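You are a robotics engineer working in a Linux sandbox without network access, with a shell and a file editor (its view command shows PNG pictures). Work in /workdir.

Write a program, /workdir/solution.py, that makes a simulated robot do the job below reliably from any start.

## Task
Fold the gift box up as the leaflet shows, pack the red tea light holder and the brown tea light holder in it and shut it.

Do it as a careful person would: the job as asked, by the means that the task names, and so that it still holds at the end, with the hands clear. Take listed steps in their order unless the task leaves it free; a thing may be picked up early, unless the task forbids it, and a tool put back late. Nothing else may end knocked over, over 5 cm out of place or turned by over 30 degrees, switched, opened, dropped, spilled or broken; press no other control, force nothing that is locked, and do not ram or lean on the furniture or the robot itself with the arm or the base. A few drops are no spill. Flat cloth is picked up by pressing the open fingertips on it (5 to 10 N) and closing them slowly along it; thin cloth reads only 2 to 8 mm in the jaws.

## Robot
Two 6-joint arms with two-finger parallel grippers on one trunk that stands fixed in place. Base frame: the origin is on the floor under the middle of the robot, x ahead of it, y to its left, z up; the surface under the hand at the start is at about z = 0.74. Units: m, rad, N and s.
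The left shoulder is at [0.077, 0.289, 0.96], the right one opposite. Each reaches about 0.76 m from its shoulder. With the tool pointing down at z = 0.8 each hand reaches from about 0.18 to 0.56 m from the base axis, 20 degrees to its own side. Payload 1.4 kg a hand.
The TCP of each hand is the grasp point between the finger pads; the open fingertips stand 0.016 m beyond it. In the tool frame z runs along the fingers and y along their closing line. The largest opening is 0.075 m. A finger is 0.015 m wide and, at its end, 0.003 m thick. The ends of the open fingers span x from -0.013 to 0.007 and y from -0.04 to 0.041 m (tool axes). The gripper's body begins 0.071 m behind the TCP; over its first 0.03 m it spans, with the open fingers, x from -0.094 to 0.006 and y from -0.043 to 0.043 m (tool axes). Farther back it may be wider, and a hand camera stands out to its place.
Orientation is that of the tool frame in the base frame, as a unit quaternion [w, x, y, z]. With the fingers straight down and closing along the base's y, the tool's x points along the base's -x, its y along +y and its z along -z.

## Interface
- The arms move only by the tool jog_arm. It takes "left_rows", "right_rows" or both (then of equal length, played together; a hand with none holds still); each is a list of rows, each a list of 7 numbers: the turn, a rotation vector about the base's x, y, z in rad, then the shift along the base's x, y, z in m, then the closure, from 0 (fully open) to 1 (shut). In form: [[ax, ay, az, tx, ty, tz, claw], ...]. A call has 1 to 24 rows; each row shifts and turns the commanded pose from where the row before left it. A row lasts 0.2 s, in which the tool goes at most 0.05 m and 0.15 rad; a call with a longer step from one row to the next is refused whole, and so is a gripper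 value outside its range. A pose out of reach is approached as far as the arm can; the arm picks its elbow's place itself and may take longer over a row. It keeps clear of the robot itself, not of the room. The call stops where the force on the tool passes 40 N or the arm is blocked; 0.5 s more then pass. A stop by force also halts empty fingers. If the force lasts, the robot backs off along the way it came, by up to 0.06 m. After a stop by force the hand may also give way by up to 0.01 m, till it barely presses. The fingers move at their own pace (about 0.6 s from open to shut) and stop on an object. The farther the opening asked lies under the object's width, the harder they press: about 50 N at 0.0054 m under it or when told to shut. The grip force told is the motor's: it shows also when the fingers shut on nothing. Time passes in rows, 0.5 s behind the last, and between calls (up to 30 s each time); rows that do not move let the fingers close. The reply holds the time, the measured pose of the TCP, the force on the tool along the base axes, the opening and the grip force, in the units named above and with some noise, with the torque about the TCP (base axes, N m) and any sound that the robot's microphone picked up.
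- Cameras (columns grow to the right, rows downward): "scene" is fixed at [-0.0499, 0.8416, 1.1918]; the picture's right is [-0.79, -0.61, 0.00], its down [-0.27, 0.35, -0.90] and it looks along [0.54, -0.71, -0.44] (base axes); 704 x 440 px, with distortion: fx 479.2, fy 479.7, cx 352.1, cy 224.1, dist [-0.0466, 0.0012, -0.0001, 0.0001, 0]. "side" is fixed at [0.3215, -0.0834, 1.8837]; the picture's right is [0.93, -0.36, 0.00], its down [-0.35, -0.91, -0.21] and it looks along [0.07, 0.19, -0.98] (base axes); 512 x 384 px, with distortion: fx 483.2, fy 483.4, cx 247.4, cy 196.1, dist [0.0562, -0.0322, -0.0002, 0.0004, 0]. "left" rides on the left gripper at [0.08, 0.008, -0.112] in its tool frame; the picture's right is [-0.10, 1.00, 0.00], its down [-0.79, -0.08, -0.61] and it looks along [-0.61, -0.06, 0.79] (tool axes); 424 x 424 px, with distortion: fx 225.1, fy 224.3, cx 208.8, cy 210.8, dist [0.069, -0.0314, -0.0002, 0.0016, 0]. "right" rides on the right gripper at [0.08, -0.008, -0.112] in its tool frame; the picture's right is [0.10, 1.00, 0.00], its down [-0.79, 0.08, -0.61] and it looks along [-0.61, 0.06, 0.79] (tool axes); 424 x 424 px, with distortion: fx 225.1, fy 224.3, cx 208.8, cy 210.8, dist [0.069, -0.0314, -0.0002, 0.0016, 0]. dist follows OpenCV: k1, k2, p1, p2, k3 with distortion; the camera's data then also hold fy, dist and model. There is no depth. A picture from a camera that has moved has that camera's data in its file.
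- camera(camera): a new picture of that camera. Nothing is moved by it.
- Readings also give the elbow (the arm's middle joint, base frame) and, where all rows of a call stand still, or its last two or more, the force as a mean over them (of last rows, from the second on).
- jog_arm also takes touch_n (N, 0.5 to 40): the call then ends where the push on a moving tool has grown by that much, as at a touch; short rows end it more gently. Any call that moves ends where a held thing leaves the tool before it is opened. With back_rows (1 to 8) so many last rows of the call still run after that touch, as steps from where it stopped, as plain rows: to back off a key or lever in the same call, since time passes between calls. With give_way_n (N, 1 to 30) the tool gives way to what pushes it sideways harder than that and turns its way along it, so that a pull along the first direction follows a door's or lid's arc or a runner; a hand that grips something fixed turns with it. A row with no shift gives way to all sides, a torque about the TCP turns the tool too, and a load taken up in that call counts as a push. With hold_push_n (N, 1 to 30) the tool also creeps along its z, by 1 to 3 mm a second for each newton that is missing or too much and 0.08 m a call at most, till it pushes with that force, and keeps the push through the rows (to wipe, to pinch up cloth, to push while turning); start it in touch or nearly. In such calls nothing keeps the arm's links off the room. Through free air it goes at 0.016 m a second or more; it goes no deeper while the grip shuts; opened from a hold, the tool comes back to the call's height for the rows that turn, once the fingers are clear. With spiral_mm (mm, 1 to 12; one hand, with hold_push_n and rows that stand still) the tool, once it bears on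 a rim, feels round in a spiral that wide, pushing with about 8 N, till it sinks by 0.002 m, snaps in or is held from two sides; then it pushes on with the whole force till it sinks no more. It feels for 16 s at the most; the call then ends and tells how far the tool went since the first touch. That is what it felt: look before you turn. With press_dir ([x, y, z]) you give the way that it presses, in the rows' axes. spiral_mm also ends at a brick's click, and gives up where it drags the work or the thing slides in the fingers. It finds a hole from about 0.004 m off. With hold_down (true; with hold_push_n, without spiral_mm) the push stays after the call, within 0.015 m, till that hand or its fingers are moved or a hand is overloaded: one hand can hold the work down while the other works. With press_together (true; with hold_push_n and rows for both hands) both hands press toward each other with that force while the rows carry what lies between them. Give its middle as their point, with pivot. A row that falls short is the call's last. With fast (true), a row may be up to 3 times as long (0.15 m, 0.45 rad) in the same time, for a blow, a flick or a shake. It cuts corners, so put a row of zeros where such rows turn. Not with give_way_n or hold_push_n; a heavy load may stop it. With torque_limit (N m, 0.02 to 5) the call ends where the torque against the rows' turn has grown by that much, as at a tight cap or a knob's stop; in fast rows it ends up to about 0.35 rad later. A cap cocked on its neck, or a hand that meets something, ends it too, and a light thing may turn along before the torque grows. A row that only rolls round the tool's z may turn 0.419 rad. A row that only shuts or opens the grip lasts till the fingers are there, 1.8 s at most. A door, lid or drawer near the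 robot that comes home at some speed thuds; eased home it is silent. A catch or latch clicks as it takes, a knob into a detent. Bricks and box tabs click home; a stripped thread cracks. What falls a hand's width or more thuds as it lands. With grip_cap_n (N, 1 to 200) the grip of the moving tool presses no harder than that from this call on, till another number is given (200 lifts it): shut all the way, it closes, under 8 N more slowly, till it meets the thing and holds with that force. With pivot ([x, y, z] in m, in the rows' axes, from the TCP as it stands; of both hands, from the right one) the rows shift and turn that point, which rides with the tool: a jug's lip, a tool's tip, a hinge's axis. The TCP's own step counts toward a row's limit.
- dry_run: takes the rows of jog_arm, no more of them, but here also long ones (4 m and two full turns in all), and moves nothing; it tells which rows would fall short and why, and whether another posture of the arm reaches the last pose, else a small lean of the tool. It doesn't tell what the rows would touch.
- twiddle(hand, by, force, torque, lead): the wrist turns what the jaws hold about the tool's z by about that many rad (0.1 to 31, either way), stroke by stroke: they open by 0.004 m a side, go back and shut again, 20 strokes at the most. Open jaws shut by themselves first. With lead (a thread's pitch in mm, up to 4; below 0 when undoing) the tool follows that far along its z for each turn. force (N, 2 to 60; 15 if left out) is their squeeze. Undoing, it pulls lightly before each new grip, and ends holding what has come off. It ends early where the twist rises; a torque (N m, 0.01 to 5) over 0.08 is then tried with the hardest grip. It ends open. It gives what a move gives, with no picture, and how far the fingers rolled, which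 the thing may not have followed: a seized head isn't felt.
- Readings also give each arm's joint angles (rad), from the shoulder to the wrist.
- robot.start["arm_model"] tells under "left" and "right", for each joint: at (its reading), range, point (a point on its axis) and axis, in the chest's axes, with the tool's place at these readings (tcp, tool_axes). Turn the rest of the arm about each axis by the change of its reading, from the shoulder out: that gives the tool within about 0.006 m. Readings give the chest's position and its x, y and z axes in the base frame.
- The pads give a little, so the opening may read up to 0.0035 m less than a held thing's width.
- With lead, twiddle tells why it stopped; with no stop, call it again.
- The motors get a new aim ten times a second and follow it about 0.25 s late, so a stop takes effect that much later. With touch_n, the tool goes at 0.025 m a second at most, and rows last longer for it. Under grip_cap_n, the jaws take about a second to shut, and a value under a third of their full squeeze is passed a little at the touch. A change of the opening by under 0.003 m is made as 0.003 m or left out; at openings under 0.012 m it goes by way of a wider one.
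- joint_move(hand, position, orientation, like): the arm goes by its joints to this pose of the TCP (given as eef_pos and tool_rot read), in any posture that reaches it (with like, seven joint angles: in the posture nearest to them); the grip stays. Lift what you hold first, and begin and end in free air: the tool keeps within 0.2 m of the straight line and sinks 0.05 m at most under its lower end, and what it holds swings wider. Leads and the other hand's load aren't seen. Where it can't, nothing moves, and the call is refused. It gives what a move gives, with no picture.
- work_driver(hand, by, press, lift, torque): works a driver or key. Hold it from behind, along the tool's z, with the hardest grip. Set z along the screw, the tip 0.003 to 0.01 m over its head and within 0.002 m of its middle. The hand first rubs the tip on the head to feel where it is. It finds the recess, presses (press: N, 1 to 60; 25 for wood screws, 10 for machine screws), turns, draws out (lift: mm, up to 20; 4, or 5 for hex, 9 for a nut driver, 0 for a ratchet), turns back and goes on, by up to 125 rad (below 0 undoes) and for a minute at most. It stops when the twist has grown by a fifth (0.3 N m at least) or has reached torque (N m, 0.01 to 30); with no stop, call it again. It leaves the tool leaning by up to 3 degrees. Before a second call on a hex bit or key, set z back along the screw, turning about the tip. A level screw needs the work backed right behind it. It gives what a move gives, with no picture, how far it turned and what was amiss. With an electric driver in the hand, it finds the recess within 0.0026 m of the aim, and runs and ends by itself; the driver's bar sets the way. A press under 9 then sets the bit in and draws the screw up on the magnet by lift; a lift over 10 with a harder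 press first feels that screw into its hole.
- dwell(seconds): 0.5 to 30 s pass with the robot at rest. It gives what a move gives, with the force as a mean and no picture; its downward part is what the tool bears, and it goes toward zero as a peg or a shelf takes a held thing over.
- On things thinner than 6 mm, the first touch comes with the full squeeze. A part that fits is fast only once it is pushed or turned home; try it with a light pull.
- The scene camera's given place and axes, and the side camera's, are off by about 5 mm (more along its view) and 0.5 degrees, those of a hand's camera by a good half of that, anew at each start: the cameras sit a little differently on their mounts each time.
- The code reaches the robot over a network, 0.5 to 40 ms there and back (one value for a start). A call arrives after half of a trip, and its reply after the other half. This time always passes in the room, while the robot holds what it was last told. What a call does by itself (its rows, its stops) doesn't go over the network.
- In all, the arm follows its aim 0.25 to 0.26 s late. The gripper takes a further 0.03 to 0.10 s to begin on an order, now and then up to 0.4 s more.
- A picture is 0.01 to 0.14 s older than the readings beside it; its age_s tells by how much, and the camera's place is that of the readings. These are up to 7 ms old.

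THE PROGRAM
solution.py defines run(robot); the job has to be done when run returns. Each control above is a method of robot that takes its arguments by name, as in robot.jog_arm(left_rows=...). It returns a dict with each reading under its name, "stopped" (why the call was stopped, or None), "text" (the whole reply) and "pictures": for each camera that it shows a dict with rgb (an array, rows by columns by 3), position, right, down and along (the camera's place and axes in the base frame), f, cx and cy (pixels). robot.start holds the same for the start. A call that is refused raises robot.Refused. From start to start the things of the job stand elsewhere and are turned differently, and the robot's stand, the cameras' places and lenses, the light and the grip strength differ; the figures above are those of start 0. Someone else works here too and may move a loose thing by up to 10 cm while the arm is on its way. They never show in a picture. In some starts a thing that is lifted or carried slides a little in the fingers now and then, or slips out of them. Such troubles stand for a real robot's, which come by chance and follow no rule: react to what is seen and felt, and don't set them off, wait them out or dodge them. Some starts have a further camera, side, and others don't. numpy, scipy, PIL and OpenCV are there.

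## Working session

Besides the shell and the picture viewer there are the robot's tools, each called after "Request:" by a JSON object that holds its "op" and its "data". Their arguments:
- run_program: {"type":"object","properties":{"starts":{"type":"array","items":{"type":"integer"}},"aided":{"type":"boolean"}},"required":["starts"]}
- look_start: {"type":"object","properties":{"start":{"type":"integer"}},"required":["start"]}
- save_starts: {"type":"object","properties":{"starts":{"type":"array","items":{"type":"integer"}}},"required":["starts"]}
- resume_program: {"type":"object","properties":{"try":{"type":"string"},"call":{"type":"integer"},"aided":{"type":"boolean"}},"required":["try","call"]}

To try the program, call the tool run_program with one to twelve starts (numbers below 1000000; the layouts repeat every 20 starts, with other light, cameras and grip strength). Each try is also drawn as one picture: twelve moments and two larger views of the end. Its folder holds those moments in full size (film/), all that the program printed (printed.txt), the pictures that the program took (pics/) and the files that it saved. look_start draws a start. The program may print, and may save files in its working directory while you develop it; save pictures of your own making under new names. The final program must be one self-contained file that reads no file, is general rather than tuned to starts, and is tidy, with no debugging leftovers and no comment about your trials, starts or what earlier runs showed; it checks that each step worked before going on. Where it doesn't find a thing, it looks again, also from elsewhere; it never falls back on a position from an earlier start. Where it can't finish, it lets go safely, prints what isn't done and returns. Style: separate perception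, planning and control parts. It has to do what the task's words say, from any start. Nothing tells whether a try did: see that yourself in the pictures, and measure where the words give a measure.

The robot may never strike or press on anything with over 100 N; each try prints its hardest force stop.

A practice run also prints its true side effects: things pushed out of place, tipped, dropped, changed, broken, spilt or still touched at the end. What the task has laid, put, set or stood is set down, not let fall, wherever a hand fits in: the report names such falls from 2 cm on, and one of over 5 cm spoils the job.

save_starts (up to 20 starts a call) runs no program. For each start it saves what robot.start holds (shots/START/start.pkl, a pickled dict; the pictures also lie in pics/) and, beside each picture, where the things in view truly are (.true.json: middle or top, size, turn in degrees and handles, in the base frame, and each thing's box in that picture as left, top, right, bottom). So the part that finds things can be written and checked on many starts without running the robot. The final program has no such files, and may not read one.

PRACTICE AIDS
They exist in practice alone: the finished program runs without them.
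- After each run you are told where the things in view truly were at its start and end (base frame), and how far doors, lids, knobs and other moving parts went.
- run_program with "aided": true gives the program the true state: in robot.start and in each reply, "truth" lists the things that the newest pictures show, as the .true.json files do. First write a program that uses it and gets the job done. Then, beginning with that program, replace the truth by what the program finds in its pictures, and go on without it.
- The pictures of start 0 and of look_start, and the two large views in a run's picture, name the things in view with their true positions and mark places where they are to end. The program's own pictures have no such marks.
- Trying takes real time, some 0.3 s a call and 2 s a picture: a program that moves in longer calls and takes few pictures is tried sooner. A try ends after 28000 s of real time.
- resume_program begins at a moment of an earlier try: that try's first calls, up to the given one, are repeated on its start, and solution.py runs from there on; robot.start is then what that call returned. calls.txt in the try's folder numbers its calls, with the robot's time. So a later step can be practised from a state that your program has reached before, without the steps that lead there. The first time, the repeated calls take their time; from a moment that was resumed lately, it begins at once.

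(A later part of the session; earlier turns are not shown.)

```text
truly, at the start (base frame, m): gift box middle [0.27, 0.169, 0.741], turned 1.0 degrees; tea light holder middle [0.193, -0.068, 0.749], turned -67.0 degrees; gift box inside top [0.27, 0.171, 0.743], turned 1.0 degrees; tea light holder middle [0.313, -0.106, 0.749], turned 39.0 degrees; gift box leaflet middle [0.526, 0.208, 0.887], turned -89.0 degrees; gift box right back ear middle [0.379, 0.275, 0.741], turned to 0.0 degrees (shut 90.0, open 0.0); gift box right lid wing middle [0.368, 0.379, 0.741], turned to 0.0 degrees (shut 90.0, open 0.0); gift box back wall middle [0.269, 0.275, 0.741], turned to -0.0 degrees (shut 90.0, open 0.0); gift box lid middle [0.267, 0.375, 0.741], turned to 0.0 degrees (shut 90.0, open 0.0); gift box right side middle [0.38, 0.17, 0.741], turned to 0.0 degrees (shut 90.0, open 0.0); gift box inner wall middle [0.272, 0.009, 0.741], turned to 0.0 degrees (shut 90.0, open 0.0); gift box wall top middle [0.271, 0.036, 0.741], turned to -0.0 degrees (shut 90.0, open 0.0); gift box lid flap middle [0.266, 0.471, 0.741], turned to 0.0 degrees (shut 90.0, open 0.0); gift box front wall middle [0.271, 0.063, 0.741], turned to -0.0 degrees (shut 90.0, open 0.0); gift box left lid wing middle [0.167, 0.377, 0.741], turned to 0.0 degrees (shut 90.0, open 0.0); mill head middle [0.335, -0.243, 0.759], turned -90.0 degrees
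truly, at the end (base frame, m): gift box middle [0.365, -0.106, 0.741], turned -1.0 degrees; tea light holder middle [0.192, -0.167, 0.749], turned -60.0 degrees; gift box inside top [0.365, -0.104, 0.743], turned -1.0 degrees; tea light holder middle [0.416, -0.308, 0.749], turned -51.0 degrees; gift box left lid wing middle [0.285, 0.046, 0.849], turned to 90.7 degrees (shut 90.0, open 0.0); gift box left side middle [0.279, -0.105, 0.766], turned to 89.7 degrees (shut 90.0, open 0.0); gift box left back ear middle [0.306, -0.026, 0.766], turned to 87.9 degrees (shut 90.0, open 0.0); gift box lid flap middle [0.367, 0.097, 0.912], turned to 64.0 degrees (shut 90.0, open 0.0); gift box lid middle [0.367, 0.058, 0.835], turned to 7.2 degrees (shut 90.0, open 0.0); gift box left front ear middle [0.307, -0.184, 0.766], turned to 89.6 degrees (shut 90.0, open 0.0); gift box back wall middle [0.366, -0.007, 0.758], turned to 44.1 degrees (shut 90.0, open 0.0); gift box wall top middle [0.365, -0.184, 0.789], turned to 93.6 degrees (shut 90.0, open 0.0); mill foot middle [0.405, -0.458, 0.827], turned -90.0 degrees; gift box inner wall middle [0.365, -0.181, 0.765], turned to 85.6 degrees (shut 90.0, open 0.0); gift box right lid wing middle [0.447, 0.045, 0.849], turned to 94.6 degrees (shut 90.0, open 0.0); mill barrel middle [0.39, -0.663, 0.775], turned -90.0 degrees
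truly, parts that move: gift box right back ear turns from 90 (shut) to 0 (open) degrees: 0 at the start, -56.3 to 147.5 on the way, 88.2 at the end; gift box right lid wing turns from 90 (shut) to 0 (open) degrees: 0 at the start, 0 to 158.6 on the way, 94.6 at the end; gift box back wall turns from 90 (shut) to 0 (open) degrees: -0 at the start, -1.7 to 90.5 on the way, 44.1 at the end; gift box lid turns from 90 (shut) to 0 (open) degrees: 0 at the start, -0.7 to 19 on the way, 7.2 at the end; gift box right side turns from 90 (shut) to 0 (open) degrees: 0 at the start, 0 to 153.9 on the way, 90.1 at the end; gift box inner wall turns from 90 (shut) to 0 (open) degrees: 0 at the start, -0.1 to 109.3 on the way, 85.6 at the end; gift box wall top turns from 90 (shut) to 0 (open) degrees: -0 at the start, -0.1 to 108.5 on the way, 93.6 at the end; gift box lid flap turns from 90 (shut) to 0 (open) degrees: 0 at the start, 0 to 114.2 on the way, 64 at the end

start 188: the program ran to its end; ended at 2497 s after 934 calls; force stops 1, the hardest at 40 N; side effects: none; picture: runs/126_start188/film.png
truly, at the start (base frame, m): gift box middle [0.249, 0.188, 0.741], turned -7.0 degrees; tea light holder middle [0.288, -0.094, 0.749], turned 89.0 degrees; gift box inside top [0.25, 0.19, 0.743], turned -7.0 degrees; tea light holder middle [0.373, 0.003, 0.749], turned 103.0 degrees; gift box inner wall middle [0.23, 0.029, 0.741], turned to 0.0 degrees (shut 90.0, open 0.0); gift box back wall middle [0.262, 0.293, 0.741], turned to -0.0 degrees (shut 90.0, open 0.0); gift box wall top middle [0.233, 0.056, 0.741], turned to -0.0 degrees (shut 90.0, open 0.0); gift box right back ear middle [0.372, 0.279, 0.741], turned to 0.0 degrees (shut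 90.0, open 0.0); gift box front wall middle [0.237, 0.083, 0.741], turned to -0.0 degrees (shut 90.0, open 0.0); gift box right front ear middle [0.346, 0.068, 0.741], turned to -0.0 degrees (shut 90.0, open 0.0); gift box leaflet middle [0.531, 0.255, 0.887], turned -91.0 degrees; gift box right side middle [0.359, 0.175, 0.741], turned to 0.0 degrees (shut 90.0, open 0.0); gift box lid middle [0.274, 0.393, 0.741], turned to 0.0 degrees (shut 90.0, open 0.0); mill head middle [0.335, -0.193, 0.759], turned -90.0 degrees; gift box right lid wing middle [0.374, 0.384, 0.741], turned to 0.0 degrees (shut 90.0, open 0.0); maple band middle [0.225, -0.193, 0.746], turned -90.0 degrees
truly, at the end (base frame, m): gift box middle [0.358, 0.059, 0.741], turned 0.0 degrees; tea light holder middle [0.319, 0.062, 0.752], turned 163.0 degrees; gift box inside top [0.358, 0.061, 0.743], turned 0.0 degrees; tea light holder middle [0.393, 0.062, 0.752], turned -44.0 degrees; gift box left lid wing middle [0.278, 0.064, 0.768], turned to 93.5 degrees (shut 90.0, open 0.0); gift box lid middle [0.358, 0.066, 0.786], turned to 94.9 degrees (shut 90.0, open 0.0); gift box left side middle [0.272, 0.059, 0.766], turned to 89.7 degrees (shut 90.0, open 0.0); gift box wall top middle [0.359, -0.019, 0.789], turned to 94.4 degrees (shut 90.0, open 0.0); gift box left back ear middle [0.299, 0.138, 0.766], turned to 89.4 degrees (shut 90.0, open 0.0); gift box lid flap middle [0.359, -0.011, 0.763], turned to 84.7 degrees (shut 90.0, open 0.0); gift box inner wall middle [0.359, -0.015, 0.765], turned to 84.8 degrees (shut 90.0, open 0.0); gift box front wall middle [0.359, -0.022, 0.766], turned to 89.4 degrees (shut 90.0, open 0.0); gift box back wall middle [0.358, 0.142, 0.766],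 turned to 87.5 degrees (shut 90.0, open 0.0); gift box right front ear middle [0.416, -0.019, 0.766], turned to 89.6 degrees (shut 90.0, open 0.0); gift box right lid wing middle [0.439, 0.064, 0.768], turned to 94.4 degrees (shut 90.0, open 0.0); gift box right back ear middle [0.418, 0.138, 0.766], turned to 89.4 degrees (shut 90.0, open 0.0)
truly, parts that move: gift box inner wall turns from 90 (shut) to 0 (open) degrees: 0 at the start, 0 to 109.5 on the way, 84.8 at the end; gift box back wall turns from 90 (shut) to 0 (open) degrees: -0 at the start, -1.2 to 90.5 on the way, 87.5 at the end; gift box wall top turns from 90 (shut) to 0 (open) degrees: -0 at the start, -0.1 to 117.6 on the way, 94.4 at the end; gift box right back ear turns from 90 (shut) to 0 (open) degrees: 0 at the start, -39 to 147.1 on the way, 89.4 at the end; gift box front wall turns from 90 (shut) to 0 (open) degrees: -0 at the start, -0.1 to 90.7 on the way, 89.4 at the end; gift box right front ear turns from 90 (shut) to 0 (open) degrees: -0 at the start, -39 to 139 on the way, 89.6 at the end; gift box right side turns from 90 (shut) to 0 (open) degrees: 0 at the start, 0 to 149.1 on the way, 89.7 at the end; gift box lid turns from 90 (shut) to 0 (open) degrees: 0 at the start, -0.7 to 94.9 on the way, 94.9 at the end

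start 189: the program ran to its end; ended at 2370 s after 906 calls; force stops 0; side effects: none; picture: runs/126_start189/film.png
truly, at the start (base frame, m): gift box middle [0.334, 0.186, 0.741], turned -8.0 degrees; tea light holder middle [0.246, -0.05, 0.749], turned -122.0 degrees; gift box inside top [0.334, 0.188, 0.743], turned -8.0 degrees; tea light holder middle [0.456, -0.096, 0.749], turned -74.0 degrees; mill foot middle [0.455, -0.458, 0.827], turned -90.0 degrees; pepper mill leaflet middle [0.583, -0.458, 0.887], turned -90.0 degrees; mill knob middle [0.405, -0.338, 0.75], turned -90.0 degrees; gift box back wall middle [0.348, 0.291, 0.741], turned to -0.0 degrees (shut 90.0, open 0.0); mill collar middle [0.305, -0.338, 0.748], turned -90.0 degrees; gift box right back ear middle [0.458, 0.275, 0.741], turned to 0.0 degrees (shut 90.0, open 0.0); gift box left back ear middle [0.239, 0.306, 0.741], turned to 0.0 degrees (shut 90.0, open 0.0); gift box right side middle [0.443, 0.171, 0.741], turned to 0.0 degrees (shut 90.0, open 0.0); gift box left side middle [0.224, 0.202, 0.741], turned to 0.0 degrees (shut 90.0, open 0.0); gift box leaflet middle [0.583, 0.202, 0.887], turned -90.0 degrees; gift box lid middle [0.362, 0.39, 0.741], turned to 0.0 degrees (shut 90.0, open 0.0); mill head middle [0.385, -0.243, 0.759], turned -90.0 degrees
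truly, at the end (base frame, m): gift box middle [0.408, 0.07, 0.741], turned 2.0 degrees; tea light holder middle [0.443, 0.077, 0.752], turned 28.0 degrees; gift box inside top [0.408, 0.071, 0.743], turned 2.0 degrees; tea light holder middle [0.367, 0.069, 0.752], turned -27.0 degrees; gift box lid middle [0.408, 0.077, 0.786], turned to 94.9 degrees (shut 90.0, open 0.0); gift box left lid wing middle [0.326, 0.072, 0.768], turned to 91.5 degrees (shut 90.0, open 0.0); gift box left side middle [0.322, 0.067, 0.766], turned to 90.4 degrees (shut 90.0, open 0.0); gift box left back ear middle [0.346, 0.146, 0.765], turned to 89.4 degrees (shut 90.0, open 0.0); gift box back wall middle [0.406, 0.152, 0.766], turned to 87.5 degrees (shut 90.0, open 0.0); gift box wall top middle [0.41, -0.009, 0.789], turned to 90.8 degrees (shut 90.0, open 0.0); gift box lid flap middle [0.41, -0.001, 0.763], turned to 84.8 degrees (shut 90.0, open 0.0); gift box inner wall middle [0.41, -0.005, 0.766], turned to 88.4 degrees (shut 90.0, open 0.0); gift box right back ear middle [0.465, 0.15, 0.765], turned to 89.4 degrees (shut 90.0, open 0.0); gift box left front ear middle [0.353, -0.01, 0.765], turned to 89.6 degrees (shut 90.0, open 0.0); gift box right lid wing middle [0.488, 0.077, 0.768], turned to 94.0 degrees (shut 90.0, open 0.0); gift box front wall middle [0.41, -0.012, 0.766], turned to 89.4 degrees (shut 90.0, open 0.0)
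truly, parts that move: gift box back wall turns from 90 (shut) to 0 (open) degrees: -0 at the start, -0.8 to 90.5 on the way, 87.5 at the end; gift box right back ear turns from 90 (shut) to 0 (open) degrees: 0 at the start, -28.6 to 147.2 on the way, 89.4 at the end; gift box left back ear turns from 90 (shut) to 0 (open) degrees: 0 at the start, -27.9 to 147.1 on the way, 89.4 at the end; gift box right side turns from 90 (shut) to 0 (open) degrees: 0 at the start, 0 to 146.9 on the way, 90.4 at the end; gift box left side turns from 90 (shut) to 0 (open) degrees: 0 at the start, 0 to 146.5 on the way, 90.4 at the end; gift box lid turns from 90 (shut) to 0 (open) degrees: 0 at the start, -0.6 to 94.9 on the way, 94.9 at the end; gift box front wall turns from 90 (shut) to 0 (open) degrees: -0 at the start, -0.1 to 91.1 on the way, 89.4 at the end; gift box right lid wing turns from 90 (shut) to 0 (open) degrees: 0 at the start, 0 to 157.3 on the way, 94 at the end
```

```bash
cd /workdir && ls && tools/h 126 | cut -c1-220 | head -120
```

```text
dev
final_a.py
final_b.py
final_c.py
final_d.py
final_e.py
pics
runs
shots
solution.py
src
src_050
src_067
src_068
src_069
src_087
src_099
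src_102
src_103
src_112
src_122
start0
tools
view
== start176 242 === MARK fail t 641 LF-10 LB-12 L86  strokes 6 slides 1
UNFINISHED the box was lost from sight
== start177 852 === MARK D t 2243 LF90 I87 P86 L90 R strokes 22 slides 7
== start178 759 === MARK D t 1964 B89 L90 F89 R90 LB strokes 18 slides 6
== start179 860 === MARK D t 2333 L90 LB89 B88 LF90  strokes 23 slides 8
269 HITCH the box was not recognised 
288 MOVED gift box leaflet [2. 0. 1.] since 287
== start182 847 === MARK D t 2239 L89 F89 LF90 T90 B strokes 19 slides 7
== start183 849 === MARK D t 2198 B88 LB89 L90 D94 R strokes 24 slides 7
253 MOVED gift box leaflet [3. 0. 1.] since 252
531 HITCH no free way 
760 HITCH stopped in row 6 (right hand): the held thing left the tool; the commanded pose is now the measured one 
== start184 955 === MARK D t 2486 R90 RB90 B89 RF90  strokes 27 slides 10
== start185 886 === MARK D t 2339 F89 L90 T90 LF90 I strokes 23 slides 11
== start186 869 === MARK D t 2163 L90 B89 LB90 F89 L strokes 21 slides 6
== start187 1017 === MARK fail t 2746 RB88 RW95 B44  strokes 31 slides 19
346 HITCH row 1 (row 1: the arm would meet the robot's body; short by 0.006 m and 0.0 rad) 
392 MOVED pepper mill leaflet [ 2. -2.  0.] since 353
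464 MOVED gift box leaflet [2. 1. 1.] since 404
UNFINISHED the red tea light holder is out of reach
== start188 933 === MARK D t 2495 I85 B88 T94 RB89 F strokes 25 slides 11
== start189 905 === MARK D t 2368 B88 RB89 LB89 R90  strokes 21 slides 9
149 HITCH no free way 
```

```bash
cd /workdir && wc -l src/*.py
```

```text
   220 src/10_geometry.py
   124 src/20_box.py
   553 src/30_tracker.py
   113 src/40_scene.py
   785 src/50_planning.py
   250 src/60_control.py
   769 src/70_job.py
  2814 total
```

```bash
cd /workdir && ls runs/126_start176 | head; tail -30 runs/126_start176/out.txt | cut -c1-250
```

```text
calls.txt
ck103.pkl
ck21.pkl
ck242.pkl
film
film.png
look021.jpg
look024.jpg
look036.jpg
look038.jpg
144   look r q0.96/0.99 j[6 0 3] R=19~(17) err [1 9 1]
146   look r q0.89/0.97 j[ 1 -2 -2] R=15(17) err [ 0 10  1]
152 grip 17.3 65.5 | r [68.2  2.9  3.4] F[ -3  -1 -18] f16 w66 g12 | LF-12? LB-12? L87 R18
153 HALT stopped in row 14 (right hand): the arm was blocked; the commanded pose is now the measured one | r [74.3  3.2  3.9] F[0 0 0] f1 w48 g0 | LF-12? LB-12? L86 R29
161   look l q0.89/0.95 j[14  4 -1] R=27~(29) err [0 5 2]
166   look r q0.90/0.97 j[-1 -4  0] R=25(29) err [-1  7  2]
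172 grip 18.8 63.3 | r [65.6  2.8  3.2] F[ -3  -1 -18] f17 w63 g8 | LF-8? LB-12? L86 R31
173 HALT stopped in row 14 (right hand): the arm was blocked (hand on something outside); the commanded pose is now the measured one | r [71.8  3.1  4.2] F[0 0 0] f2 w47 g0 | LF-8? LB-12? L86 R36
181   look l q0.90/0.96 j[16  2  0] R=33~(36) err [0 4 1]
186   look r q0.91/0.97 j[-1 -2  0] R=32(36) err [0 6 1]
192 grip 23.2 63.0 | r [60.9  2.6  2.6] F[ -3   0 -17] f18 w63 g3 | LF-8? LB-12? L86 R42
193 HALT stopped in row 14 (right hand): the arm was blocked (hand on something outside); the commanded pose is now the measured one | r [70.3  1.3  5.5] F[0 0 0] f3 w41 g1 | LF-8? LB-12? L86 R57
199   look r q0.86/0.97 j[30 -1  2] R=44~(50) err [1 7 2]
199 plan right 0.6 Stroke(length=47.9, flip=1, pitch=12, along=-50, roll=38, press=18, grip=13) None | r [ 92.2  10.  149.5] F[0 0 0] f9 w75 g0 | LF-8? LB-12? L86 R50
202   look r q0.89/0.99 j[-2 -2 -1] R=46(50) err [1 8 2]
208 grip 31.7 67.3 | r [ 54.4 -53.9   2.2] F[ -2   1 -18] f19 w67 g0 | LF-9 LB-12? L86 R50
209 top 125.0 27.1 | r [ 54.2 -55.1   0.8] F[ -1   2 -20] f19 w26 g0 | LF-9 LB-12? L86 R127
215   look r q0.93/0.98 j[1 2 0] R=68~(71) RF=1~(0) RB=-1~(0) err [1 7 2]
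217   look r q0.85/0.99 j[ 0 -1  0] R=67(71) RF=1(0) RB=3~(0) err [1 7 2]
224 grip 42.5 64.9 | r [ 43.6 -54.7   1.4] F[ -2   1 -19] f18 w65 g0 | LF-9 LB-12? L86 R71
225 HALT stopped in row 16 (right hand): the arm was blocked (hand on something outside); the commanded pose is now the measured one | r [ 58.9 -54.   10.8] F[0 0 0] f2 w24 g1 | LF-9 LB-12? L86 R110
231   look r q0.02/0.01 j[0 0 0] R=77~(75?) RF=1~(-1) RB=3~(-0?) err [158 -21 -58]
234   look l q0.42/0.16 j[0 0 0] R=77~(75?) RF=1~(-1?) RB=3~(-0?) err [ 31 114  40]
236   look r q0.00/0.01 j[0 0 0] F=0~(0?) T=0~(-0?) I=0~(-0?) B=0~(-0?) D=0~(-0?) P=0~(0?) L=83~(86?) LF=-12~(-10?) LB=-11~(-12?) LW=-0~(0?) R=77~(75?) RF=1~(-1?) RB=3~(-0?) RW=0~(0?) err [ 31 114  40]
238   look l q0.01/0.21 j[0 0 0] F=0~(0?) T=0~(-0?) I=0~(-0?) B=0~(-0?) D=0~(-0?) P=0~(0?) L=83~(86?) LF=-12~(-10?) LB=-11~(-12?) LW=-0~(0?) R=77~(75?) RF=1~(-1?) RB=3~(-0?) RW=0~(0?) err [ 31 114  40]
240   look l q0.00/0.02 j[0 0 0] F=0~(0?) T=0~(-0?) I=0~(-0?) B=0~(-0?) D=0~(-0?) P=0~(0?) L=83~(86?) LF=-12~(-10?) LB=-11~(-12?) LW=-0~(0?) R=77~(75?) RF=1~(-1?) RB=3~(-0?) RW=0~(0?) err [ 31 114  40]
242   look l q0.04/0.11 j[0 0 0] F=0~(0?) T=0~(-0?) I=0~(-0?) B=0~(-0?) D=0~(-0?) P=0~(0?) L=83~(86?) LF=-12~(-10?) LB=-11~(-12?) LW=-0~(0?) R=77~(75?) RF=1~(-1?) RB=3~(-0?) RW=0~(0?) err [ 31 114  40]
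UNFINISHED the box was lost from sight
242 === MARK fail t 641 LF-10 LB-12 L86 R75 (257, -204, -713, -12.0, 16)
wall 390 MB 425 clock 641.3 n 243
```

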